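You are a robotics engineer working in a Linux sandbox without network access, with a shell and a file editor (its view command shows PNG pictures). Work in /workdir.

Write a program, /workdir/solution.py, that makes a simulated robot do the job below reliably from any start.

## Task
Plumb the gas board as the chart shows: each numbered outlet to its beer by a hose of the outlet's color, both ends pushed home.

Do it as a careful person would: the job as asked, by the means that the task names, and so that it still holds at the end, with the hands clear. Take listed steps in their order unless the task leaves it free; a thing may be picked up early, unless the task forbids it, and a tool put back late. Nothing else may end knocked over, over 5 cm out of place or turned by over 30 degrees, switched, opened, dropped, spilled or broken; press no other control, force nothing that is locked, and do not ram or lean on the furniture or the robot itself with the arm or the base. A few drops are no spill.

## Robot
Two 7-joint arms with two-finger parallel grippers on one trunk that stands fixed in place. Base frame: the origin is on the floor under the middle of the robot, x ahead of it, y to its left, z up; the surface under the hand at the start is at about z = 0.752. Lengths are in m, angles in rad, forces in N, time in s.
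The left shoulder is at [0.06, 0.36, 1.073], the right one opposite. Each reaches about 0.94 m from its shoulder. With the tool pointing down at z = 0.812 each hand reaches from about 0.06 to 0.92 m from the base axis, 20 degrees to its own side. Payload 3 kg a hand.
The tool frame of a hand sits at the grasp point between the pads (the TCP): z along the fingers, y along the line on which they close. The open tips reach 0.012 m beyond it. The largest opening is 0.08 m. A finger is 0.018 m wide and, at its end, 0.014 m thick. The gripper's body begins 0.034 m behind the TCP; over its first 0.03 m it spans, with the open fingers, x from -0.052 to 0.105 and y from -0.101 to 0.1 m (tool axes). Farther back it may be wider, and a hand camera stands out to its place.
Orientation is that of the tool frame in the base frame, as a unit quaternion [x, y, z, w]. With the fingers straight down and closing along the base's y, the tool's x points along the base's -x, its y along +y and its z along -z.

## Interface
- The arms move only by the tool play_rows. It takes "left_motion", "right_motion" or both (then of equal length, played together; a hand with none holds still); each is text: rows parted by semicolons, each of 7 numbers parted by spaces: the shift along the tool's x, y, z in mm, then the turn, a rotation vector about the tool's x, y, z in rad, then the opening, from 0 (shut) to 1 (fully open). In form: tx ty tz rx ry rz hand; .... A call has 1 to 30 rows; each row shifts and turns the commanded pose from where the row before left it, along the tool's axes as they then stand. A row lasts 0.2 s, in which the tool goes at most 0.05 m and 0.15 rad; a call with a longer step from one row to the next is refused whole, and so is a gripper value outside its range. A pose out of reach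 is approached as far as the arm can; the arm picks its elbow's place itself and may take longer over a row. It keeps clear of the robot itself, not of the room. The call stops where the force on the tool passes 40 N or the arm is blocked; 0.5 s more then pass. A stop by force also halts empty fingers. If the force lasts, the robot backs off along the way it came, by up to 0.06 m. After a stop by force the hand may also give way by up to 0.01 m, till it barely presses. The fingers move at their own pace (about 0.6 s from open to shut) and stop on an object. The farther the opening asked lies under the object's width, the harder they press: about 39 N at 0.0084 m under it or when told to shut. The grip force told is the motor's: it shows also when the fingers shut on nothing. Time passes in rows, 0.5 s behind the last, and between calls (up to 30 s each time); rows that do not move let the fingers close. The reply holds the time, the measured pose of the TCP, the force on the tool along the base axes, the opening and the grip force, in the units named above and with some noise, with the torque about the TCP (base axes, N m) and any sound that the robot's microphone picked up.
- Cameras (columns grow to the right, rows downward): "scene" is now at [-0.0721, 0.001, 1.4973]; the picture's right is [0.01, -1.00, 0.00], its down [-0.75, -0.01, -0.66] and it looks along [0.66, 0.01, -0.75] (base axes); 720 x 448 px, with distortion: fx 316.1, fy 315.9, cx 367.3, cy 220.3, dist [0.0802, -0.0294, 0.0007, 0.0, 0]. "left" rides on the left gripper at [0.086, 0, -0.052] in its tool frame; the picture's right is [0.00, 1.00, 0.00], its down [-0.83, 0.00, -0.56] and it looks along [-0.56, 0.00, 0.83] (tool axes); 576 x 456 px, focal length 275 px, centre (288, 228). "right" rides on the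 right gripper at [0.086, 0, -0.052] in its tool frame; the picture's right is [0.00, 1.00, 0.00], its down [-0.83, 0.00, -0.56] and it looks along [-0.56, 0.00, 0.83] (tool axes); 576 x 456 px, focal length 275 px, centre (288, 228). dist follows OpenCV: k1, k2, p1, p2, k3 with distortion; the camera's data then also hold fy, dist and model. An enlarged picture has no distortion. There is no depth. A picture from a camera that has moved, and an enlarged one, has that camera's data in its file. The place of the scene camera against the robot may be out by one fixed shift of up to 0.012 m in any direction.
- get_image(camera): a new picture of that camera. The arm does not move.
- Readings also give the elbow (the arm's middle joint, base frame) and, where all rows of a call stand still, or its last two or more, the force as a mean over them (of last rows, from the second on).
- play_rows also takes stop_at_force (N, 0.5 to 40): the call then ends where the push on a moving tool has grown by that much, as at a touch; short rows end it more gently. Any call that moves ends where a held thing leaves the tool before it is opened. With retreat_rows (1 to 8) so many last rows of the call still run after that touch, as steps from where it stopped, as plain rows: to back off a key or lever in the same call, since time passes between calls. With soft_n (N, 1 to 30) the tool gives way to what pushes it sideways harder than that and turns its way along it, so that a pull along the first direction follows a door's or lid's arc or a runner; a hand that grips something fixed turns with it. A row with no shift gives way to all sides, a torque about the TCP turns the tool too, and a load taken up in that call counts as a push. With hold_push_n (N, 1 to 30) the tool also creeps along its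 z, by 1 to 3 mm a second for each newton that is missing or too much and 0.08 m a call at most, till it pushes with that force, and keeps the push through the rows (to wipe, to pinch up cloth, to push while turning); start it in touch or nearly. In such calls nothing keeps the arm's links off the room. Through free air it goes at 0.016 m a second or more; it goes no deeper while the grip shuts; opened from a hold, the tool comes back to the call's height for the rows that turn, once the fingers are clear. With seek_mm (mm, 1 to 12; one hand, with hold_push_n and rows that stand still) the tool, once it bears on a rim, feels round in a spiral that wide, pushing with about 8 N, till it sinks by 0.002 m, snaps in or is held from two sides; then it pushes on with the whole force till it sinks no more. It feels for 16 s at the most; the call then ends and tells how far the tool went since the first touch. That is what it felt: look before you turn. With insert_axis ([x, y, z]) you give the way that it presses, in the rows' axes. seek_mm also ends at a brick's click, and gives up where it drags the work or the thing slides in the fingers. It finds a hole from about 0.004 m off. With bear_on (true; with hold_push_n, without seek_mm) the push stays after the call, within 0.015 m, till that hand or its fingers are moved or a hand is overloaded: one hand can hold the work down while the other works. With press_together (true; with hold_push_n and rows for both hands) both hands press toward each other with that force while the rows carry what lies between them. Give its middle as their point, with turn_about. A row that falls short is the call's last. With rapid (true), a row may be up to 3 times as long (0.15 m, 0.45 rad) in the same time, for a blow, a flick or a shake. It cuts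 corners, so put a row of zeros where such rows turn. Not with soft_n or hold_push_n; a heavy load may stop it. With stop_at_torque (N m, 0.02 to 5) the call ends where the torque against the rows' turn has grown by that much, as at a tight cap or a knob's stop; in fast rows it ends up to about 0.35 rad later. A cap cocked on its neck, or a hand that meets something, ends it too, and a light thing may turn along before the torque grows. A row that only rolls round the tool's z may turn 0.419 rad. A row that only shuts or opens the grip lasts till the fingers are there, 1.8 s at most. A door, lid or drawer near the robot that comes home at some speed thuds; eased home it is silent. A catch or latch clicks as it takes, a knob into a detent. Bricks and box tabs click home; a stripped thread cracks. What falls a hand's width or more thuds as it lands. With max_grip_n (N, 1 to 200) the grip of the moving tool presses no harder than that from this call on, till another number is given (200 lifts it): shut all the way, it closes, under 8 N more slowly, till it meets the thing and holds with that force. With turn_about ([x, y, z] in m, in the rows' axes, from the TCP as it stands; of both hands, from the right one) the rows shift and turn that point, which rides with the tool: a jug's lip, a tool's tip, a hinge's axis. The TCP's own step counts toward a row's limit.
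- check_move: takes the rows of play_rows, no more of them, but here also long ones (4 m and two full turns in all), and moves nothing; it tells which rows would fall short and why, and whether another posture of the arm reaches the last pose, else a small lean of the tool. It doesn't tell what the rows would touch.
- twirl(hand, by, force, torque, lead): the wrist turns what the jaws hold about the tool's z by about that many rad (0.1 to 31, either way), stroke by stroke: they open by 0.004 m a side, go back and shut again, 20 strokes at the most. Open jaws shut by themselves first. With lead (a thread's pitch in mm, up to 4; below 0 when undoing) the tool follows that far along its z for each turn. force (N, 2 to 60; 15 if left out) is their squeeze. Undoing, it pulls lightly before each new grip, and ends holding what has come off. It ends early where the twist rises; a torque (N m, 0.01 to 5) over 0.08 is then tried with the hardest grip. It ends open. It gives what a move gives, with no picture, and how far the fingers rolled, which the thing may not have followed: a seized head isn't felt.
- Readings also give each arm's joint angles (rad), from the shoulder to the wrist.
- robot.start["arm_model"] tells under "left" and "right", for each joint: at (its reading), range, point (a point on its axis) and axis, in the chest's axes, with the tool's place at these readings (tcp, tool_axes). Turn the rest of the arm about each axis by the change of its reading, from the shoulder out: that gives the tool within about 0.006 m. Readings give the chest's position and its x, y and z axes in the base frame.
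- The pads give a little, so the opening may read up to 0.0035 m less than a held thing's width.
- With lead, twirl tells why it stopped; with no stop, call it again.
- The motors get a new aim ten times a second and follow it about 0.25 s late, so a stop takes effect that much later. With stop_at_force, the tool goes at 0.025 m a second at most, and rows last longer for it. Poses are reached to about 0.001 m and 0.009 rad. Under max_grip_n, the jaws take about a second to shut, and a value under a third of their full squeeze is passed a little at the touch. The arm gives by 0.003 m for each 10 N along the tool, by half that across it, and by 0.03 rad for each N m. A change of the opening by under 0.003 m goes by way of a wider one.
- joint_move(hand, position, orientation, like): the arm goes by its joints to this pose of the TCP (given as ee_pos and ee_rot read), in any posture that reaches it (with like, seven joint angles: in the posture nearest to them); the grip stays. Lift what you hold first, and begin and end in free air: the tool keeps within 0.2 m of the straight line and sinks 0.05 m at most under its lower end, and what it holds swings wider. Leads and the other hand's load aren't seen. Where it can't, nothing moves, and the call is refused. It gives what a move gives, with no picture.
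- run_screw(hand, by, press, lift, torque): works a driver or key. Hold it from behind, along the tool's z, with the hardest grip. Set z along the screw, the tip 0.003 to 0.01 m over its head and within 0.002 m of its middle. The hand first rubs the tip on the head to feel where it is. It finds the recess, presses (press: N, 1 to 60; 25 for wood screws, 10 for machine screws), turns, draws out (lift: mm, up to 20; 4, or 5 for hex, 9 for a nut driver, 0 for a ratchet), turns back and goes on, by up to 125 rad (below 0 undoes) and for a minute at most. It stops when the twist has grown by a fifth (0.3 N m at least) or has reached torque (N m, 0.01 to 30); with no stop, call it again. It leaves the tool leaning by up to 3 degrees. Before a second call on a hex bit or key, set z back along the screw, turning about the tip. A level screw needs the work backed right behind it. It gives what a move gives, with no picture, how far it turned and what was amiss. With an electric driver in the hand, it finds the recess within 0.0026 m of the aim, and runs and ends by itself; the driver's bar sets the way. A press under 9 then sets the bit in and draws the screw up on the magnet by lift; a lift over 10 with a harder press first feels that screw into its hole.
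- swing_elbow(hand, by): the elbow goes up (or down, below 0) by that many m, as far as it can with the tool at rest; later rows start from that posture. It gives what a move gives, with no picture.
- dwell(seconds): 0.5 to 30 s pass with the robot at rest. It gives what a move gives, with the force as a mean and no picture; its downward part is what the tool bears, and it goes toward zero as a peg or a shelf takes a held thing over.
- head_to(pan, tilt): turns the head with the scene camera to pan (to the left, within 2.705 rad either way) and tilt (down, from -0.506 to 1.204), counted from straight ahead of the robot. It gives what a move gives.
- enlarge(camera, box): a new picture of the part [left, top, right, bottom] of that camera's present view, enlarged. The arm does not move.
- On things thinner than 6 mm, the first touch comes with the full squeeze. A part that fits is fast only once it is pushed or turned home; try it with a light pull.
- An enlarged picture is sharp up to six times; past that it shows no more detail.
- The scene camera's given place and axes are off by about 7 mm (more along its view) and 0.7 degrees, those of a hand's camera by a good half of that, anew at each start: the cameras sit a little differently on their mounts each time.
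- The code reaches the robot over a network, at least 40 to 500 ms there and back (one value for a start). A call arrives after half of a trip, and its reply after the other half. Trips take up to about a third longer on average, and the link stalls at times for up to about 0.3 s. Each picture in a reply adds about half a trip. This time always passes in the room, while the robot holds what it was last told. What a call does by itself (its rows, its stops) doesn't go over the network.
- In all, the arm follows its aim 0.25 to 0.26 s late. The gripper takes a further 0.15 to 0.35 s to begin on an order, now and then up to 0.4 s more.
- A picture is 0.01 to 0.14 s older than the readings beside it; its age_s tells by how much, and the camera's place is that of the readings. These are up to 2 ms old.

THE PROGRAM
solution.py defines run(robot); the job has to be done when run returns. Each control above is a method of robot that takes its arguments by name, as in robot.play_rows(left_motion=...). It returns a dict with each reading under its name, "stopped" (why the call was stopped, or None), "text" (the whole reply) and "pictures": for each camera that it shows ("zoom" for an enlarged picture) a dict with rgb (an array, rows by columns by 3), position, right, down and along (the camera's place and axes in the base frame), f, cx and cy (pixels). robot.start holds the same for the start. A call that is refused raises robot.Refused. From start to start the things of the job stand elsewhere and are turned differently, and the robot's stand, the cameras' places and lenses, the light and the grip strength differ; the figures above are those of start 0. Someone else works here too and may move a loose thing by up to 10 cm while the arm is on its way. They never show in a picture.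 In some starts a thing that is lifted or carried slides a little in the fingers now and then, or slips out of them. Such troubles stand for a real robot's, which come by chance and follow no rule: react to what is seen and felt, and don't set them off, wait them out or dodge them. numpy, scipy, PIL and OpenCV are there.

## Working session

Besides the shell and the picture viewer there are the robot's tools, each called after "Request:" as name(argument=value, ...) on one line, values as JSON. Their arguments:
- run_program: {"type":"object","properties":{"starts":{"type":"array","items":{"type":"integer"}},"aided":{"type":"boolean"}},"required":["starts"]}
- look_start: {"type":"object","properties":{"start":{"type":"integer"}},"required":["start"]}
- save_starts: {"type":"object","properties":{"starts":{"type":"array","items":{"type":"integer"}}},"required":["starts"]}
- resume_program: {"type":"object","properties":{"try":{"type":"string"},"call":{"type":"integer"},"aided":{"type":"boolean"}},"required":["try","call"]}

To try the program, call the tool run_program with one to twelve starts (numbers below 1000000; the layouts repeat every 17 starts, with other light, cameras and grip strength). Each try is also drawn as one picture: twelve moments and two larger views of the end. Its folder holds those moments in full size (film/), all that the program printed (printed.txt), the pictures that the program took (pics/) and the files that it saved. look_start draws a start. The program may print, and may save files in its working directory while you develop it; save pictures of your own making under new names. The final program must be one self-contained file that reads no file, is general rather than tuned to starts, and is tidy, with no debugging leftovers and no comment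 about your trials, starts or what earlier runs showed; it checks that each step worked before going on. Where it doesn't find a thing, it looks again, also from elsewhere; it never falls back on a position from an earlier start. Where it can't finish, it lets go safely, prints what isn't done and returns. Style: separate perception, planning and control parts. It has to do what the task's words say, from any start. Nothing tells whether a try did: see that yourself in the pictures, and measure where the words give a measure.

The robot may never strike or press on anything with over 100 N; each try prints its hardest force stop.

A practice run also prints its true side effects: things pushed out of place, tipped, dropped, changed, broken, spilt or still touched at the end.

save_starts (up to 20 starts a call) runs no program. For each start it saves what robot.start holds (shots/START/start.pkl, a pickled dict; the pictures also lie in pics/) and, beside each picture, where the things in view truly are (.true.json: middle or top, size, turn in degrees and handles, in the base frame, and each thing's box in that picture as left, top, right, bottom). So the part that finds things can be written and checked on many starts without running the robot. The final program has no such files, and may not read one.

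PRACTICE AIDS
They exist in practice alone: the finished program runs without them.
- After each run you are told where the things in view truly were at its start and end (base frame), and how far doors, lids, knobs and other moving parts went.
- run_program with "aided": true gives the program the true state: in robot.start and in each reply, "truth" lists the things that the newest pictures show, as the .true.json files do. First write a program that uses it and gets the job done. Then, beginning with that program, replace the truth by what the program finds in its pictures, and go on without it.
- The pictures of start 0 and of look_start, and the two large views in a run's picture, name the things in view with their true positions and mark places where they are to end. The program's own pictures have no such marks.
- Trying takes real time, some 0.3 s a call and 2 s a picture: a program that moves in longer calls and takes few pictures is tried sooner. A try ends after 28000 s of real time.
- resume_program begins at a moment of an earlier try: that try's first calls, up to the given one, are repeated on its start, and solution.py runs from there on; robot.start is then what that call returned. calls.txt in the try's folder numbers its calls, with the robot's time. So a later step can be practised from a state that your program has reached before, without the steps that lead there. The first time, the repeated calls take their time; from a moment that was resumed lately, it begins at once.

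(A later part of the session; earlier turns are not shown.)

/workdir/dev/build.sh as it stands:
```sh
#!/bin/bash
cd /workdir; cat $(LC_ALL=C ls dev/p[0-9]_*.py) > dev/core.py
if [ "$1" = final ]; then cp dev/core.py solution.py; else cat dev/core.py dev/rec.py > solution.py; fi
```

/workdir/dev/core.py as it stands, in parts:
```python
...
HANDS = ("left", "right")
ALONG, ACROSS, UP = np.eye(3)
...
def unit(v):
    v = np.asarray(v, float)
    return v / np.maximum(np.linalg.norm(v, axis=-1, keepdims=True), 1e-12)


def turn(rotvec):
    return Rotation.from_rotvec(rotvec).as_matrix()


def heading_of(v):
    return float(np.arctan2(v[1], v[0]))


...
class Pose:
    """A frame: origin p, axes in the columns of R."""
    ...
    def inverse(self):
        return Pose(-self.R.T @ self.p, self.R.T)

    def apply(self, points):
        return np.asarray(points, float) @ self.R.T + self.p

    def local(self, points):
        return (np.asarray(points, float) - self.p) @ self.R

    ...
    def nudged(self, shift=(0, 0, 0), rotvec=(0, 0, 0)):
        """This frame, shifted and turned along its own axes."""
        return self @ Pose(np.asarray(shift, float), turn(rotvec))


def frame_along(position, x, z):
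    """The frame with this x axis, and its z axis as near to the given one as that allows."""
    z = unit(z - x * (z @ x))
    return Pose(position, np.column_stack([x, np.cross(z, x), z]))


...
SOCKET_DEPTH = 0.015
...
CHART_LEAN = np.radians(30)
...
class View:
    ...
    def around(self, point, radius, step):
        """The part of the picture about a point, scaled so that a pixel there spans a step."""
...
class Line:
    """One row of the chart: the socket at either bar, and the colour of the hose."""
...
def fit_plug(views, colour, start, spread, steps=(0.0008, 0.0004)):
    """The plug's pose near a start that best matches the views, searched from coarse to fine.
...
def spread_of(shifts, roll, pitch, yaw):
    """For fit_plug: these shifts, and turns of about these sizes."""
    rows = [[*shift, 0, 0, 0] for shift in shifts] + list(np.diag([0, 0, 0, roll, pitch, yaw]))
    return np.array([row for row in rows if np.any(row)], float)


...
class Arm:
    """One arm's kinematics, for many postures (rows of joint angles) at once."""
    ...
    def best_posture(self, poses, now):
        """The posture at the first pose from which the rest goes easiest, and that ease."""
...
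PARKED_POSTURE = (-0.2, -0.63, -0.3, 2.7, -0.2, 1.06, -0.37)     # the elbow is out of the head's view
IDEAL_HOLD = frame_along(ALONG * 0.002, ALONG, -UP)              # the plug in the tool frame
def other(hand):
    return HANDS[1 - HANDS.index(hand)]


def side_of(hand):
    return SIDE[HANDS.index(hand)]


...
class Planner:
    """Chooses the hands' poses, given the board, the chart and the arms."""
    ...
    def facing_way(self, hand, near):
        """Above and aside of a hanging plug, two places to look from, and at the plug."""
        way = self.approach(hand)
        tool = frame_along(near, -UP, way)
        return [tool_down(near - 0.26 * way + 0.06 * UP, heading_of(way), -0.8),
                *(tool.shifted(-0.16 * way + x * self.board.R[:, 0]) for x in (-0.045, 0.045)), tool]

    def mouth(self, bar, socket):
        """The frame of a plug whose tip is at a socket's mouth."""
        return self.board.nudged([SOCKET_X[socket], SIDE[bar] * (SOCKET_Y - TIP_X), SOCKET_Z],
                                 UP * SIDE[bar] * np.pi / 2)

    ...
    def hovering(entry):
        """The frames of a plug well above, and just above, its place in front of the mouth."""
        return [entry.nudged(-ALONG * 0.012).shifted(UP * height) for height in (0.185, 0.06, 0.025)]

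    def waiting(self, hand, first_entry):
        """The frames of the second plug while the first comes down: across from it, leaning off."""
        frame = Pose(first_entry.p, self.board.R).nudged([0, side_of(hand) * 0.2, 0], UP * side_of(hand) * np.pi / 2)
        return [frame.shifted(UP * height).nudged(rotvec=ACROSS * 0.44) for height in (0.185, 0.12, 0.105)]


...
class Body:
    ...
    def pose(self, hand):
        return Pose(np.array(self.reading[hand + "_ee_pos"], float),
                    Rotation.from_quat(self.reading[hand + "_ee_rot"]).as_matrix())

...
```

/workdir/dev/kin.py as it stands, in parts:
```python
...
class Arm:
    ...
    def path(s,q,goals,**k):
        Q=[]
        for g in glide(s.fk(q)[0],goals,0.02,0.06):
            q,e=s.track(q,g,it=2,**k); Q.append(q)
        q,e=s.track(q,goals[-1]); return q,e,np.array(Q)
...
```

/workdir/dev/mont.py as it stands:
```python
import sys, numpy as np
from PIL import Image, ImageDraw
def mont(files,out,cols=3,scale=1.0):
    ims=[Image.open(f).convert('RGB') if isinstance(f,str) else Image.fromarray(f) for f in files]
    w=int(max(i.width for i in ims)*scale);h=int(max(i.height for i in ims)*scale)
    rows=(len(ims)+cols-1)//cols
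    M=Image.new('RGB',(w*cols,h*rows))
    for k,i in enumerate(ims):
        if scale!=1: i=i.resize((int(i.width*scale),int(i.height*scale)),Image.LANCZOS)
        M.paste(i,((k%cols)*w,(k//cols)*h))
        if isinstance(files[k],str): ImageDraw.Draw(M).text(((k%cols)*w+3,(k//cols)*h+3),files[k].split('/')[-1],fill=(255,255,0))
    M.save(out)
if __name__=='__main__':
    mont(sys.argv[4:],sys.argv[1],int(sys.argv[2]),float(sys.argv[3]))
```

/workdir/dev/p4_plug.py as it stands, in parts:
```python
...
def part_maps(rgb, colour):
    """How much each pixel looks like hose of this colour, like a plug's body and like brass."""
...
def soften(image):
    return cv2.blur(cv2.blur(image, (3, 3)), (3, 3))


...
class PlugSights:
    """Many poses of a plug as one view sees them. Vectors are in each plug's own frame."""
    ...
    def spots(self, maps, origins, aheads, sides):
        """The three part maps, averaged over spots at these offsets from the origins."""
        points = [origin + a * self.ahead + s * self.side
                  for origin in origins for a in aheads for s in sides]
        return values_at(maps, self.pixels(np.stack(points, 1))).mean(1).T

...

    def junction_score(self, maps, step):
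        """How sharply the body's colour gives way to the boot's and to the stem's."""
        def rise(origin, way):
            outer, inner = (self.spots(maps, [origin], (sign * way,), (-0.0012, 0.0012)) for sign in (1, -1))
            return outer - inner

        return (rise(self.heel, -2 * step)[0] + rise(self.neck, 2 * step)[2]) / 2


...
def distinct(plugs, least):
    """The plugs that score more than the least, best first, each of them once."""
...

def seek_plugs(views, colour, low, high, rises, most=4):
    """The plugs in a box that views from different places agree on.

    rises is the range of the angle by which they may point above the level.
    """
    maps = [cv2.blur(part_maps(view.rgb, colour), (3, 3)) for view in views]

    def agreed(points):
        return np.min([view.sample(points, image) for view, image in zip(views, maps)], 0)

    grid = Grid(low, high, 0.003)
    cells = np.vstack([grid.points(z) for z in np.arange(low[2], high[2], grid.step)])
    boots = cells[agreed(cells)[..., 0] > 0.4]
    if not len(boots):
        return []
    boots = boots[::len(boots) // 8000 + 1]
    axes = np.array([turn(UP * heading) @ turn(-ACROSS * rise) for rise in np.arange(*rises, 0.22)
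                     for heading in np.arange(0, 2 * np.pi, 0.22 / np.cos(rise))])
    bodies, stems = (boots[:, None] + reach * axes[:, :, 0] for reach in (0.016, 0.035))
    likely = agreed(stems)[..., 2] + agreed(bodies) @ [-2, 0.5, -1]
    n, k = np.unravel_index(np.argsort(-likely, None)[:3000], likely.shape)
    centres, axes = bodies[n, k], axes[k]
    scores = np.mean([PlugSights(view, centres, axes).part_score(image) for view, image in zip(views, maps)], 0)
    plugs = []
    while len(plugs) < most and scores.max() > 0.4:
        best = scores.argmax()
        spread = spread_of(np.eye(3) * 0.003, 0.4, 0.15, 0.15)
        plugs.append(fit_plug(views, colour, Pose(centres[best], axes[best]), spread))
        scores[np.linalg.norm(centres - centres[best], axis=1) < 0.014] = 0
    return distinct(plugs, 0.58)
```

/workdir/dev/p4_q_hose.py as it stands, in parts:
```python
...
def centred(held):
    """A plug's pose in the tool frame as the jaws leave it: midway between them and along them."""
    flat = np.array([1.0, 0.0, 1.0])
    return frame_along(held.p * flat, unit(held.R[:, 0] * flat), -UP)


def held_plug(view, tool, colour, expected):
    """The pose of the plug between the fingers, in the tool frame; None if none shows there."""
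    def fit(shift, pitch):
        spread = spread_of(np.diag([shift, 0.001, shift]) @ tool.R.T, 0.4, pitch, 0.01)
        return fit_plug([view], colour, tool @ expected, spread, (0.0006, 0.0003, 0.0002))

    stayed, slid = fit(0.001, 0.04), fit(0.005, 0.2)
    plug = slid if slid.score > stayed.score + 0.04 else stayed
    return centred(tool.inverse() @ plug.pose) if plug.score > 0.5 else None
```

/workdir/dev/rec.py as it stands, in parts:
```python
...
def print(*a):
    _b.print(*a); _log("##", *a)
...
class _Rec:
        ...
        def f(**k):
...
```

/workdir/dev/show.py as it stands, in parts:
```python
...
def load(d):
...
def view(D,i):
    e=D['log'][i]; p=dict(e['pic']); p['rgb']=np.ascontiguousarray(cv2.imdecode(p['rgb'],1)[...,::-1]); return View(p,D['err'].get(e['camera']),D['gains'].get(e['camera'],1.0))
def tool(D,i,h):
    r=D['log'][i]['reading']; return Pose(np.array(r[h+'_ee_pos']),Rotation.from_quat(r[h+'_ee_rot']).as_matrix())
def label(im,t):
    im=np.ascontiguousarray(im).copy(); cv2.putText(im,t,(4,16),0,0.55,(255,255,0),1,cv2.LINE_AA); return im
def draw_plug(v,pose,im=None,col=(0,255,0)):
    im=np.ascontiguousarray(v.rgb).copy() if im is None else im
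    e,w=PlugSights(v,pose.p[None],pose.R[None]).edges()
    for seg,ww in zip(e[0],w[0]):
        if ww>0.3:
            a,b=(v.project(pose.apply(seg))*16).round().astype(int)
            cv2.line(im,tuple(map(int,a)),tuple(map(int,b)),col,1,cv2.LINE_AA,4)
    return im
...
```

```bash
cd /workdir; cat /tmp/bash_jobs.1000/723003798216/stdout | tail -4; python3 dev/pushes.py 011 3 | head -60; cat dev/pushes.py
```

```text
new handover 0 65 none 0 mean [-0.37 -1.03  1.04] sd [1.2  1.3  1.71] p95 [2.7 3.5 3.7] max [4.3 5.2 5.8]
new level 0.005 114 none 0 mean [-0.17 -0.98  0.86] sd [2.07 2.45 2.48] p95 [3.8 5.  5.7] max [6.1 8.5 9. ]
tight level 0 227 none 0 mean [ 0.14 -0.37  0.15] sd [0.74 1.04 1.81] p95 [1.5 2.1 2.6] max [ 2.3  4.9 13.4]
tight handover 0 65 none 0 mean [ 0.03 -0.67  0.72] sd [0.91 1.08 1.58] p95 [1.9 2.3 3.4] max [3.2 3.9 5.3]
011_start34 11 snaps of 12
    58l op16.8 [14 x+0 z+2 op14.8 *] [14 x+0 z+2 op14.7 *]
    197l op14.6 [20 x+1 z-1 op14.6 ] [22 x+1 z-1 op14.6 SNAP*]
    254r op15.4 [14 x+0 z+0 op14.7 *] [18 x+0 z+0 op14.6 SNAP*]
    353r op16.7 [16 x+0 z+2 op16.1 *] [20 x+0 z+5 op14.7 SNAP*]
011_start35 12 snaps of 12
    122l op16.7 [17 x-1 z+0 op16.6 *] [21 x-1 z+0 op16.6 SNAP*]
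011_start37 2 snaps of 2
    79l op15.6 [17 x+1 z+1 op15.0 *] [22 x+1 z+0 op14.7 SNAP*]
011_start38 12 snaps of 12
    176r op16.8 [13 x+1 z+0 op16.5 *] [19 x+1 z+0 op14.7 SNAP*]
    294l op16.8 [15 x+0 z+0 op16.7 *] [19 x+0 z+0 op16.7 SNAP*]
011_start39 12 snaps of 12
    440l op15.8 [16 x+0 z+0 op15.8 *] [18 x+0 z+0 op15.7 SNAP*]
011_start40 12 snaps of 12
    79l op15.9 [18 x+1 z+2 op15.8 *] [22 x+1 z+1 op15.1 SNAP*]
    125l op17.1 [16 x+0 z+2 op16.8 *] [20 x+1 z+2 op16.8 SNAP*]
    186l op16.8 [18 x+0 z+0 op16.7 *] [21 x+0 z+0 op16.8 SNAP*]
    248r op17.0 [13 x+0 z-1 op17.0 *] [17 x+0 z+1 op14.8 SNAP*]
    428l op16.1 [17 x+0 z+0 op16.0 *] [20 x+0 z+0 op15.8 SNAP*]
011_start41 12 snaps of 12
    62r op16.8 [3 x-1 z+1 op16.8 *] [18 x+0 z-2 op16.8 SNAP*]
    255r op16.0 [13 x+0 z+0 op14.9 *] [16 x+0 z+0 op14.8 SNAP*]
011_start43 12 snaps of 12
    198r op16.6 [15 x+0 z+0 op16.6 ] [19 x+0 z-1 op16.7 SNAP*]
    339l op15.9 [14 x+1 z+0 op15.6 *] [18 x+1 z+0 op14.6 SNAP*]
    379l op16.7 [17 x+1 z+3 op16.6 ] [21 x+1 z+3 op16.6 SNAP*]
011_start44 12 snaps of 12
    193r op16.9 [14 x-1 z-1 op16.9 *] [19 x-1 z-2 op16.9 SNAP*]
    206l op15.7 [17 x-1 z+1 op15.4 *] [22 x-1 z+0 op14.8 SNAP*]
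    247l op17.0 [14 x-1 z+0 op16.9 *] [21 x-1 z-1 op14.9 SNAP*]
    262r op16.4 [15 x+0 z+0 op14.9 *] [19 x+0 z+0 op14.5 SNAP*]
    366r op15.7 [14 x+0 z+0 op14.9 *] [17 x+0 z-1 op14.8 SNAP*]
011_start45 12 snaps of 12
    125r op16.6 [2 x+0 z+0 op16.6 *] [17 x+1 z-2 op16.6 SNAP*]
    200r op16.5 [3 x+0 z+0 op16.5 *] [15 x+1 z-1 op16.0 SNAP*]
    317r op14.6 [3 x-1 z-2 op14.6 *] [17 x+0 z-3 op14.6 SNAP*]
    360r op16.0 [3 x+0 z+0 op16.0 *] [18 x+1 z-1 op14.8 SNAP*]
011_start46 12 snaps of 12
    63r op16.8 [14 x+1 z+1 op16.6 *] [21 x+1 z-1 op15.0 SNAP*]
    299l op16.8 [15 x+1 z+1 op16.7 *] [23 x+1 z+0 op16.1 SNAP*]
011_start47 13 snaps of 16
    62r op14.8 [8 x+0 z-2 op14.5 *] [19 x+0 z-1 op14.5 SNAP*]
    120l op14.4 [19 x+0 z+1 op14.4 ] [20 x+0 z+1 op14.4 SNAP*]
    135r op15.7 [0 x+1 z+0 op15.6 *] [6 x+5 z+6 op15.6 *]
    149r op15.7 [0 x-2 z+1 op15.7 *] [6 x-2 z+7 op15.7 *]
    163r op15.7 [0 x-1 z+1 op15.6 *] [6 x-3 z+7 op15.6 *]
    217r op16.8 [14 x+0 z+0 op16.9 *] [19 x+0 z-2 op16.6 SNAP*]
    279r op16.3 [2 x+0 z+0 op16.3 *] [17 x+0 z-3 op16.7 SNAP*]
    295l op15.7 [15 x+0 z+1 op15.4 *] [18 x+1 z+1 op14.8 SNAP*]
    364r op15.8 [15 x+1 z-1 op15.0 *] [16 x+1 z+0 op14.9 SNAP*]
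import sys,re,glob
sys.path.insert(0,'/workdir/dev')
from show import *
for d in sorted(glob.glob(f'/workdir/runs/{sys.argv[1]}_*')):
    name=d.split('/')[-1]; D=load(name); B=D['board']
    L=open(d+'/log.txt').read().split('\n'); out=[]; cur=None; last=None
    for l in L:
        m=re.match(r'\s*(\d+) \[\s*([\d.]+)\] (\S+) \| (\w) \[([^]]*)\] F\[([^]]*)\].* op (\S+) (\S+) ?(\w*)',l)
        if not m: continue
        n,t,tag,h,p,F,ol,orr,heard=m.groups(); p=np.array(p.split(),float); op=ol if h=='l' else orr
        if 'push_home' in tag:
            if cur is None: cur=[f"{n}{h} op{lop}"]; p0=last
            if 'relax' not in tag and len(cur)<int(sys.argv[2]):
                dd=1000*(p-p0); cur.append(f"[{abs(dd[1]):.0f} x{dd[0]:+.0f} z{dd[2]:+.0f} op{op} {'SNAP' if heard=='snap' else heard}{'*' if 'STOP' in l else ''}]")
        else:
            if cur: out.append(' '.join(cur))
            cur=None; last=p; lop=op
    print(name,sum('SNAP' in o for o in out),'snaps of',len(out))
    for o in out:
        if len(sys.argv)>3 or 'SNAP' not in o.split(']')[0]: print('   ',o)
```

```bash
cd /workdir; grep -E "^ +(5[6-9]|6[0-9]) " runs/011_start34/log.txt | sed -E 's/q\[[^]]*\]//; s/ +/ /g' | cut -c1-260; echo; grep -h "STOP" runs/011_*/log.txt | grep hold_still | sed -E 's/.*STOP//; s/[0-9.]+/N/g' | sort | uniq -c; grep -E "^ *59" runs/011_start34/calls.txt | cut -c1-600; tail -3 /tmp/bash_jobs.1000/723003798216/stdout
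```

```text
 56 [ 87.4] plug_in_first/plug_in/move | l [0.72 0.057 0.789] F[-0.6 0.2 0. ] op 16.8 14.7 
 57 [ 88.2] plug_in_first/plug_in/settle/move | l [0.72 0.061 0.79 ] F[ 1.3 -0.6 -0.5] op 16.8 14.7 
 58 [ 91.4] plug_in_first/plug_in/push_home/step | l [0.72 0.075 0.792] F[ 3. -0.8 0.9] op 14.8 14.7 STOP stopped in row 13 (left hand): the force on the tool changed by as much as was asked; the commanded 
 59 [ 97.8] plug_in_first/plug_in/push_home/hold_still | l [0.72 0.075 0.792] F[-0.2 -8.2 1.7] op 14.7 14.7 STOP stopped in row 2 (left hand): it sank and bears again, or is held from two sides; the commanded pose
 60 [ 98.8] plug_in_first/plug_in/push_home/relax/hold_still | l [0.72 0.075 0.792] F[ 0.4 -1.3 -0.3] op 14.7 14.7 
 61 [100.1] plug_in_first/plug_in/push_home/step | l [0.721 0.075 0.792] F[-1.5 5.2 1.4] op 14.7 14.7 
 62 [100.9] plug_in_first/plug_in/push_home/step | l [0.72 0.075 0.792] F[-0.1 -0.4 -0.1] op 14.7 14.7 
 63 [102.5] plug_in_first/plug_in/set_grip/hold_still | l [0.721 0.075 0.792] F[-0.2 0.1 0.1] op 27.1 14.7 
 64 [104.5] plug_in_first/plug_in/move | l [0.67 0.152 0.986] F[ 0.3 0.2 -0.9] op 27.1 14.7 
 65 [105.2] plug_in_first/plug_in/park | l [0.67 0.152 1.03 ] F[ 0. 0.3 -0.6] op 27.1 14.7 
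 66 [107.8] plug_in_first/plug_in/park/swing | l [0.36 0.55 1.05] F[ 0.8 -1.2 0.2] op 27.1 14.7 
 67 [109.9] plug_in_second/move | r [ 0.633 -0.114 0.808] F[ 0.8 -0.4 0.4] op 27.1 14.7 
 68 plug_in_second/plug_in/measure_hold/look picture 25 right
 69 [111.8] plug_in_second/plug_in/move | r [ 0.632 -0.116 0.782] F[-0.2 0.2 -0.9] op 27.1 14.7 

     17  stopped in row N (left hand): it sank and bears again, or is held from two sides; the commanded pose
     22  stopped in row N (right hand): it sank and bears again, or is held from two sides; the commanded pos
59 97.8 s play_rows
new level 0.005 114 none 0 mean [-0.17 -0.98  0.86] sd [2.07 2.45 2.48] p95 [3.8 5.  5.7] max [6.1 8.5 9. ]
tight level 0 227 none 0 mean [ 0.14 -0.37  0.15] sd [0.74 1.04 1.81] p95 [1.5 2.1 2.6] max [ 2.3  4.9 13.4]
tight handover 0 65 none 0 mean [ 0.03 -0.67  0.72] sd [0.91 1.08 1.58] p95 [1.9 2.3 3.4] max [3.2 3.9 5.3]
```

```bash
cd /workdir; tail -2 /tmp/bash_jobs.1000/723003798216/stdout; cat > tmp/reach2.py <<'E'
import sys; sys.path.insert(0,'/workdir/dev')
from show import *
from multiprocessing import Pool
S=pickle.load(open('/workdir/shots/0/start.pkl','rb'))
arms={h:Arm(S,h) for h in HANDS}
def case(a):
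    tx,ty,tz,follow=a; out=[]
    for bx,by in ((0.59,-0.135),(0.68,-0.135),(0.59,0.08),(0.68,0.08)):
        board=Pose(np.array([bx,by,0.752]),np.eye(3)); chart=Pose(board.apply([0.25,0,-0.012]),turn(ACROSS*CHART_LEAN))
        P=Planner(arms,board,chart)
        for holder in HANDS:
            hand=other(holder); row=[]
            for socket in (0,5):
              line=Line(1,(socket,5-socket),'red')
              for pitch in (0.0,0.2,0.42):
                hold=frame_along(np.array([0.001,0,0.008 if pitch else 0]),np.array([np.cos(pitch),0,np.sin(pitch)]),-UP)
                top=Pose(np.array([tx,side_of(holder)*ty+follow*by,0.752+tz]),turn(UP*np.pi)); near=top.apply([-0.05,0,-0.185])
                entry=P.entry(holder,line,hold)
                e1=arms[holder].best_posture([f@hold.inverse() for f in (top,*P.hovering(entry),entry)],np.array(PARKED_POSTURE))[1]
                row.append(e1)
              onward=P.waiting(hand,entry)+P.hovering(P.entry(hand,line,IDEAL_HOLD))[1:]
              row.append(arms[hand].best_posture(P.facing_way(hand,near)+[f@IDEAL_HOLD.inverse() for f in onward],np.array(PARKED_POSTURE))[1])
            out.append(row)
    return a,np.array(out)
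if __name__=='__main__':
    with Pool(2) as p:
        for a,o in p.imap(case,[(0.56,0.07,0.43,0),(0.53,0.07,0.43,0),(0.56,0.07,0.41,0.0),(0.53,0.06,0.42,0.5)]):
            print(a); print(np.round(o,2),flush=True)
E
time OMP_NUM_THREADS=1 python3 tmp/reach2.py
```

```text
tight handover 0 65 none 0 mean [ 0.03 -0.67  0.72] sd [0.91 1.08 1.58] p95 [1.9 2.3 3.4] max [3.2 3.9 5.3]
tight level 0.005 114 none 0 mean [-0.1  -0.87  0.77] sd [2.42 2.87 2.74] p95 [3.9 5.5 5.2] max [6.4 8.3 9.1]
(0.56, 0.07, 0.43, 0)
[[ 0.9   0.77  0.62  1.13  1.14  1.02  1.01  1.08]
 [ 1.11  1.27  1.1   0.85  1.75  1.47  1.09  0.81]
 [ 0.28 -1.   -1.    1.31  1.18  1.01  1.    1.18]
 [ 1.75  1.47  1.1   0.23  1.12  1.    0.77  0.4 ]
 [ 1.72  1.47  1.04  0.99  1.28  1.47  1.1   1.01]
 [ 1.32  1.17  1.04  1.16  1.23  0.97  0.52  1.3 ]
 [ 0.97  0.78  0.71  0.8   1.74  1.47  1.1   0.3 ]
 [ 1.38  1.17  1.01  1.03  0.23  0.49 -1.    1.2 ]]
(0.53, 0.07, 0.43, 0)
[[ 0.9   0.76  0.71  1.14  1.14  1.06  1.05  1.08]
 [ 1.11  1.27  1.35  0.85  1.82  1.64  1.3   0.81]
 [ 0.28 -1.   -1.    1.15  1.19  1.04  1.05  1.18]
 [ 1.84  1.64  1.35  0.23  1.12  1.    0.85  0.4 ]
 [ 1.73  1.63  1.24  1.08  1.28  1.48  1.35  1.02]
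 [ 1.32  1.17  1.01  1.16  1.23  0.97  0.56  1.27]
 [ 0.97  0.78  0.83  0.8   1.86  1.64  1.35  0.3 ]
 [ 1.38  1.17  1.02  1.03  0.23  0.49 -1.    1.21]]
(0.56, 0.07, 0.41, 0.0)
[[ 0.9   0.77  0.65  1.13  1.15  1.02  1.06  1.08]
 [ 1.11  1.27  1.21  0.85  1.81  1.56  1.18  0.81]
 [ 0.28 -1.   -1.    1.31  1.2   1.01  1.02  1.18]
 [ 1.81  1.56  1.21  0.23  1.12  1.    0.81  0.4 ]
 [ 1.72  1.55  1.11  1.    1.28  1.48  1.21  1.01]
 [ 1.33  1.17  1.02  1.16  1.22  0.97  0.54  1.3 ]
 [ 0.97  0.78  0.76  0.8   1.8   1.55  1.21  0.3 ]
 [ 1.4   1.17  1.15  1.03  0.23  0.49 -1.    1.2 ]]
(0.53, 0.06, 0.42, 0.5)
[[ 0.91  0.76  0.46  1.13  1.01  1.02  0.98  1.08]
 [ 1.11  1.27  1.48  0.83  1.84  1.75  1.47  0.79]
 [ 0.28 -1.   -1.    1.31  1.05  1.    0.91  1.18]
 [ 1.84  1.81  1.56  0.23  1.12  1.    0.85  0.4 ]
 [ 1.74  1.64  1.33  1.07  1.28  1.48  1.49  1.03]
 [ 1.15  1.16  1.01  1.16  1.18  0.97  0.51  1.24]
 [ 0.97  0.78  0.83  0.8   1.81  1.67  1.49  0.3 ]
 [ 1.18  1.16  1.11  1.03  0.23  0.49 -1.    1.19]]
real	1m7.488s
user	2m10.194s
sys	0m0.303s
```

```bash
cd /workdir; python3 - <<'E'
import sys,glob,json; sys.path.insert(0,'/workdir/dev')
from show import *
out=[]
for d in sorted(glob.glob('runs/0*_*')):
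    r=d.split('/')[-1]
    try: D=pickle.load(open(d+'/D.pkl','rb'))
    except Exception: continue
    if D.get('board') is None or 'chart' not in D or D['chart'] is None: continue
    try:
        B=Pose(*D['board']); C=Pose(*D['chart'])
    except Exception: continue
    s=int(r.split('start')[1]); out.append((s%17,s,np.round(B.p,3),round(np.degrees(heading_of(B.R[:,0])),1),np.round(B.local(C.p),3),round(np.degrees(heading_of(C.R[:,1]))-90,1)))
for o in sorted(out,key=lambda o:o[:2]): print(*o)
E
ls shots/; cat shots/3/pics/*scene*.true.json | head -c 900
```

```text
0 34 [ 0.61  -0.03   0.752] 0.1 [ 0.248  0.113 -0.012] 6.5
1 35 [ 0.61  -0.13   0.752] -0.2 [ 0.253 -0.017 -0.012] -5.8
2 2 [ 0.61  -0.03   0.752] -0.2 [ 0.203  0.012 -0.012] -0.9
3 37 [ 0.66  -0.08   0.751] 0.2 [ 0.228 -0.068 -0.012] 5.0
4 38 [ 0.61  -0.03   0.752] -0.1 [ 0.226  0.05  -0.012] -5.9
5 39 [0.66  0.02  0.752] 0.1 [ 0.188  0.04  -0.012] 1.4
6 40 [ 0.66  -0.08   0.752] 0.2 [ 0.242 -0.065 -0.012] 16.2
7 41 [0.66  0.019 0.752] -0.1 [ 0.251 -0.062 -0.012] -7.6
8 8 [ 0.61  -0.13   0.752] -0.1 [ 0.22   0.03  -0.012] -3.6
9 43 [ 0.66  -0.081  0.752] 0.1 [ 0.27  -0.03  -0.012] 7.5
10 44 [ 0.61  -0.08   0.752] -0.1 [ 0.21   0.094 -0.012] -7.2
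11 45 [0.609 0.07  0.752] 0.0 [ 0.228  0.052 -0.012] -3.0
12 46 [ 0.61  -0.03   0.751] -0.0 [ 0.252  0.011 -0.012] 1.9
13 47 [0.61  0.069 0.752] -0.1 [ 0.274  0.034 -0.012] -0.5
16 16 [ 0.66  -0.08   0.752] 0.1 [ 0.213  0.126 -0.012] -0.3
0
1
10
101
11
12
13
14
15
16
17
19
2
203
26
3
4
42
5
50
6
67
7
8
9
{"time_s": 0.0, "things": [{"name": "red gas hose", "centre": [0.534, 0.259, 0.744], "corners": [[0.498, 0.193, 0.748], [0.566, 0.191, 0.748], [0.557, 0.303, 0.743], [0.511, 0.306, 0.743]], "top_z": 0.748, "box": [251, 241, 294, 263]}, {"name": "red hose plug", "centre": [0.497, 0.171, 0.748], "size": [0.018, 0.016, 0.049], "yaw": 178.0, "tilt": 90, "foot_top_z": [0.74, 0.756], "box": [290, 257, 307, 262]}, {"name": "red hose plug", "centre": [0.565, 0.169, 0.748], "size": [0.018, 0.016, 0.049], "yaw": 178.0, "tilt": 90, "foot_top_z": [0.74, 0.756], "box": [294, 239, 310, 245]}, {"name": "red gas hose", "centre": [0.664, -0.486, 0.744], "corners": [[0.631, -0.418, 0.748], [0.636, -0.526, 0.743], [0.688, -0.533, 0.743], [0.699, -0.419, 0.748]], "top_z": 0.748, "box": [475, 206, 513, 223]}, {"name": "red hose plug", "centre": [0.631, -0.396, 0.748], "size": [0.018, 0.016, 0.049], "yaw": -1
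```

```bash
cd /workdir; cat > tmp/seat.py <<'E'
import sys,glob; sys.path.insert(0,'/workdir/dev')
from show import *
pairs=[(0,2,'red'),(1,0,'red'),(2,5,'red'),(3,3,'red'),(4,1,'blue'),(5,4,'blue')]
ims=[]
for d in sorted(glob.glob('runs/01[01]_*')):
    r=d.split('/')[-1]; D=load(r); L=D['log']; P=Planner(None,D['board'],D['chart'])
    if r.endswith('37'): continue
    for name,i in (('empty',13),('end',len(L)-1)):
        v=view(D,i); row=[]; im=v.rgb.copy()
        for o,b,c in pairs:
            for bar,k in ((0,o),(1,b)):
                home=P.mouth(bar,k).nudged(ALONG*SOCKET_DEPTH)
                p=fit_plug([v],c,home,spread_of([home.R[:,0]*0.002,home.R[:,1]*0.0004],0.4,0.0,0.0),(0.0005,))
                row.append((p.score,-1000*home.local(p.pose.p)[0])); im=draw_plug(v,p.pose,im)
        row=np.array(row); print(r,name,np.round(row[:,0],2), np.round(row[:,1],1) if name=='end' else '')
        if name=='end' and r[9:] in ('34','39','45','8'): ims.append(label(im,r))
mont(ims,'tmp/m.png',2,1.0)
E
python3 tmp/seat.py
```

```text
010_start16 empty [0.33 0.17 0.16 0.27 0.2  0.16 0.17 0.16 0.19 0.14 0.2  0.13] 
010_start16 end [0.84 0.68 0.61 0.79 0.78 0.58 0.76 0.72 0.69 0.74 0.82 0.7 ] [ 0.4  1.6  0.4  1.8 -0.2  2.  -0.1  2.3  0.2  1.1 -0.2  1.2]
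010_start2 empty [0.29 0.17 0.16 0.27 0.2  0.14 0.22 0.17 0.29 0.17 0.25 0.19] 
010_start2 end [0.72 0.65 0.61 0.74 0.73 0.65 0.73 0.56 0.66 0.68 0.71 0.7 ] [ 0.2  3.6 -0.2  1.7 -0.2  2.6 -0.2  2.  -0.8  1.3 -0.3  1. ]
010_start8 empty [0.28 0.24 0.19 0.36 0.2  0.18 0.15 0.23 0.19 0.21 0.19 0.22] 
010_start8 end [0.72 0.72 0.53 0.73 0.72 0.73 0.62 0.7  0.73 0.61 0.74 0.71] [0.7 2.4 0.2 0.8 0.7 1.2 0.2 1.2 0.1 1.2 0.1 1.5]
011_start34 empty [0.37 0.15 0.18 0.32 0.24 0.15 0.27 0.15 0.25 0.16 0.28 0.14] 
011_start34 end [0.87 0.72 0.66 0.79 0.78 0.7  0.69 0.66 0.76 0.65 0.84 0.63] [ 6.6  1.3  0.3  2.   0.3  1.1  1.4  1.5  0.1  1.1 -0.1  1.7]
011_start35 empty [0.26 0.24 0.14 0.33 0.15 0.2  0.17 0.21 0.18 0.21 0.18 0.21] 
011_start35 end [0.75 0.74 0.68 0.71 0.73 0.72 0.74 0.63 0.76 0.64 0.82 0.72] [-0.2  1.7 -0.   2.2  0.2  1.9  0.2  1.6  0.2  1.8  1.8  1.4]
011_start38 empty [0.29 0.15 0.17 0.31 0.2  0.09 0.21 0.13 0.22 0.12 0.2  0.11] 
011_start38 end [0.76 0.66 0.66 0.74 0.73 0.61 0.68 0.66 0.66 0.66 0.8  0.68] [ 0.2  1.3 -0.1  1.5 -0.2  2.2  0.8  1.5  0.9  1.2 -0.6  1.4]
011_start39 empty [0.42 0.16 0.21 0.33 0.25 0.11 0.25 0.15 0.22 0.19 0.26 0.13] 
011_start39 end [0.78 0.7  0.64 0.77 0.72 0.71 0.71 0.75 0.73 0.73 0.81 0.71] [-0.2  2.   0.   1.9 -0.1  2.1  0.2  2.   0.5  1.9  0.1  1.4]
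011_start40 empty [0.3  0.23 0.16 0.36 0.19 0.2  0.25 0.23 0.24 0.19 0.27 0.18] 
011_start40 end [0.72 0.74 0.63 0.7  0.77 0.77 0.72 0.75 0.7  0.7  0.83 0.76] [-0.1  1.8  0.3  1.2  0.3  1.5  0.5  2.1  0.3  1.7 -0.   1.3]
011_start41 empty [0.31 0.17 0.17 0.3  0.2  0.15 0.21 0.15 0.23 0.18 0.25 0.13] 
011_start41 end [0.81 0.61 0.58 0.74 0.78 0.61 0.68 0.68 0.71 0.65 0.79 0.59] [-0.4  1.1  1.4  2.5 -0.   0.9 -0.1  2.3 -0.6  0.9 -0.7  0.9]
011_start43 empty [0.3  0.18 0.2  0.31 0.22 0.17 0.2  0.17 0.21 0.17 0.23 0.17] 
011_start43 end [0.84 0.74 0.72 0.8  0.76 0.72 0.81 0.61 0.81 0.73 0.81 0.71] [-0.2  2.8  0.3  1.6 -0.1  2.3 -0.2  1.9 -0.1  1.2  0.3  1.3]
011_start44 empty [0.29 0.2  0.18 0.29 0.21 0.17 0.2  0.18 0.25 0.17 0.23 0.18] 
011_start44 end [0.74 0.68 0.63 0.8  0.73 0.67 0.68 0.73 0.73 0.71 0.76 0.71] [ 0.2  1.7  0.3  1.8  0.2  1.6  0.3  1.3 -0.1  1.3 -0.2  1.3]
011_start45 empty [0.42 0.22 0.28 0.37 0.29 0.18 0.28 0.19 0.22 0.22 0.2  0.15] 
011_start45 end [0.81 0.68 0.71 0.76 0.77 0.68 0.63 0.7  0.69 0.59 0.68 0.7 ] [-0.3  0.9 -0.2  0.7 -0.3  0.5 -0.2  1.   0.1  0.4  1.4  1.7]
011_start46 empty [0.33 0.2  0.26 0.34 0.23 0.16 0.24 0.18 0.27 0.13 0.26 0.15] 
011_start46 end [0.72 0.73 0.59 0.72 0.74 0.72 0.69 0.7  0.81 0.68 0.85 0.73] [ 1.8  1.3  0.3  1.3 -0.2  2.7 -0.2  2.6 -0.1  1.3 -0.2  1.4]
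011_start47 empty [0.35 0.17 0.22 0.33 0.25 0.2  0.19 0.16 0.22 0.16 0.18 0.17] 
011_start47 end [0.86 0.66 0.74 0.74 0.79 0.66 0.78 0.68 0.66 0.65 0.78 0.62] [-0.2  2.4  1.2  2.9 -0.4  2.8 -0.3  1.6 -0.3  1.3 -0.3  1. ]
```

View /workdir/tmp/m.png

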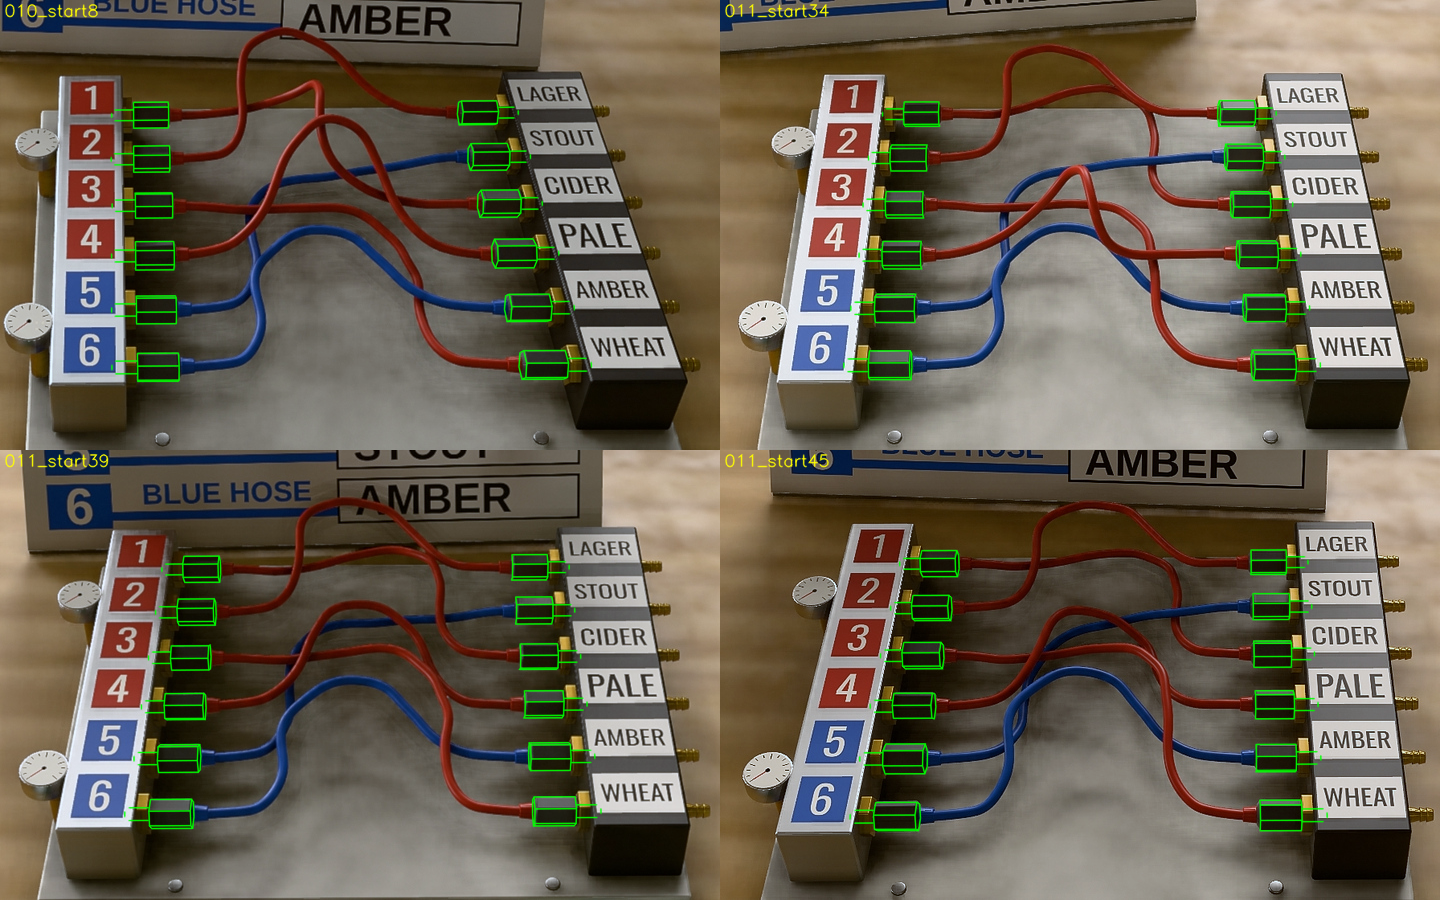

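```bash
cd /workdir; cp -r dev dev_c4; python3 - <<'E'
def sub(p,a,b):
    s=open(p).read(); assert s.count(a)==1,(p,a,s.count(a)); open(p,'w').write(s.replace(a,b))
p='dev/p4_plug.py'
sub(p,'''    def junction_score(self, maps, step):
        """How sharply the body's colour gives way to the boot's and to the stem's."""
        def rise(origin, way):
            outer, inner = (self.spots(maps, [origin], (sign * way,), (-0.0012, 0.0012)) for sign in (1, -1))
            return outer - inner

        return (rise(self.heel, -2 * step)[0] + rise(self.neck, 2 * step)[2]) / 2
''','''    def rise(self, maps, origin, way):
        """By how much each part map is higher so far ahead of the origin than so far behind it."""
        ahead, behind = (self.spots(maps, [origin], (x,), (-0.0012, 0.0012)) for x in (way, -way))
        return ahead - behind

    def junction_score(self, maps, step):
        """How sharply the body's colour gives way to the boot's and to the stem's."""
        boot, stem = self.rise(maps, self.heel, -2 * step), self.rise(maps, self.neck, 2 * step)
        return (boot[0] + stem[2]) / 2
''')
sub(p,'''def seek_plugs(views, colour, low, high, rises, most=4):
    """The plugs in a box that views from different places agree on.

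    rises is the range of the angle by which they may point above the level.
    """''','''def seek_plugs(views, colour, low, high, rises, known=(), most=4):
    """The plugs in a box that views from different places agree on, but for those at known places.

    rises is the range of the angle by which they may point above the level.
    """''')
sub(p,'''    n, k = np.unravel_index(np.argsort(-likely''','''    for place in known:
        likely[np.linalg.norm(bodies - place, axis=-1) < 0.014] = -9
    n, k = np.unravel_index(np.argsort(-likely''')
sub(p,'''    return distinct(plugs, 0.58)''','''    return [plug for plug in distinct(plugs, 0.58)
            if all(np.linalg.norm(plug.pose.p - place) > 0.012 for place in known)]''')
p='dev/p4_q_hose.py'
s=open(p).read(); i=s.index('def held_plug')
s=s[:i]+'''def held_plug(view, tool, colour, expected):
    """The pose of the plug between the fingers, in the tool frame; None if none shows there.

    One view says little about the depth, so that is kept close to what was expected.
    """
    start = tool @ expected
    sight, between = unit(start.p - view.pose.p), tool.R[:, 1]

    def fit(shift, depth, pitch):
        shifts = [np.cross(sight, between) * shift, sight * depth, between * 0.001]
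        return fit_plug([view], colour, start, spread_of(shifts, 0.4, pitch, 0.01),
                        (0.0006, 0.0003, 0.0002))

    stayed, slid = fit(0.001, 0.0003, 0.04), fit(0.005, 0.0008, 0.2)
    plug = slid if slid.score > stayed.score + 0.04 else stayed
    return centred(tool.inverse() @ plug.pose) if plug.score > 0.5 else None


def standing_out(view, colour, home):
    """How far a plug stands out from its home in a socket, by its boot; None if none shows there."""
    offsets = np.arange(-0.003, SOCKET_DEPTH, 0.0005)
    part = view.around(home.p, 0.05, 0.0004)
    sights = PlugSights(part, home.apply(np.outer(offsets, -ALONG)),
                        np.tile(home.R, (len(offsets), 1, 1)))
    maps = soften(part_maps(part.rgb, colour))
    sharpness = np.mean([sights.rise(maps, sights.heel, -way)[0] for way in (0.0008, 0.0025)], 0)
    return offsets[sharpness.argmax()] if sharpness.max() > 0.3 else None
'''
open(p,'w').write(s)
E
bash dev/build.sh; cat > tmp/seat.py <<'E'
import sys,glob; sys.path.insert(0,'/workdir/dev')
from show import *
pairs=[(0,2,'red'),(1,0,'red'),(2,5,'red'),(3,3,'red'),(4,1,'blue'),(5,4,'blue')]
for d in sorted(glob.glob('runs/01[01]_*')):
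    r=d.split('/')[-1]; D=load(r); L=D['log']; P=Planner(None,D['board'],D['chart'])
    if r.endswith('37'): continue
    for name,i in (('empty',13),('end',len(L)-1)):
        v=view(D,i)
        row=[standing_out(v,c,P.mouth(bar,k).nudged(ALONG*SOCKET_DEPTH)) for o,b,c in pairs for bar,k in ((0,o),(1,b))]
        if name=='end' or any(x is not None for x in row): print(r,name,[None if x is None else round(float(x)*1000,1) for x in row])
E
python3 tmp/seat.py
```

```text
010_start16 end [0.5, 2.5, 0.5, 2.5, 0.5, 2.5, 0.5, 2.5, 1.0, 2.0, 0.5, 2.0]
010_start2 end [0.5, 4.0, 0.0, 2.5, 0.5, 3.0, 0.5, 2.5, -1.5, 2.0, -0.5, 2.0]
010_start8 end [0.5, 2.5, 0.5, 2.5, 0.5, 3.0, 0.5, 2.5, 0.5, 2.5, 0.5, 2.5]
011_start34 end [7.5, 2.5, 0.5, 2.5, 1.0, 2.5, 2.0, 2.5, 0.5, 2.0, 1.0, 2.5]
011_start35 end [0.5, 2.5, 0.0, 2.5, 1.0, 3.0, 1.0, 2.5, 0.5, 2.5, 2.0, 3.0]
011_start38 end [0.5, 2.5, 0.0, 2.5, 0.5, 2.5, 1.0, 2.5, 0.5, 2.0, 0.0, 2.0]
011_start39 end [0.0, 2.5, 0.5, 3.0, 0.5, 3.0, 1.0, 2.5, 1.0, 2.5, 0.5, 2.5]
011_start40 end [0.5, 2.5, 0.5, 2.5, 1.0, 2.5, 1.0, 2.5, 0.5, 2.0, 1.0, 2.0]
011_start41 end [0.0, 2.5, 1.5, 2.5, 0.5, 2.5, 0.5, 2.5, -1.0, 1.5, -1.0, 2.0]
011_start43 end [0.0, 3.0, 0.5, 3.0, 0.5, 3.0, 0.5, 3.0, 0.0, 2.5, 1.0, 2.5]
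011_start44 end [0.5, 2.5, 0.5, 2.0, 0.5, 2.5, 0.5, 2.0, 0.0, 2.0, -0.5, 2.0]
011_start45 end [0.5, 2.5, 0.5, 2.5, 0.5, 2.5, 0.5, 2.0, 1.0, 2.0, 2.5, 2.5]
011_start46 end [1.5, 3.0, 0.5, 3.0, 0.5, 2.5, 0.5, 2.5, 0.5, 2.5, 0.5, 2.5]
011_start47 end [0.0, 2.5, 1.5, 2.5, 0.5, 3.0, 0.5, 2.5, 0.0, 2.0, 0.0, 2.0]
```

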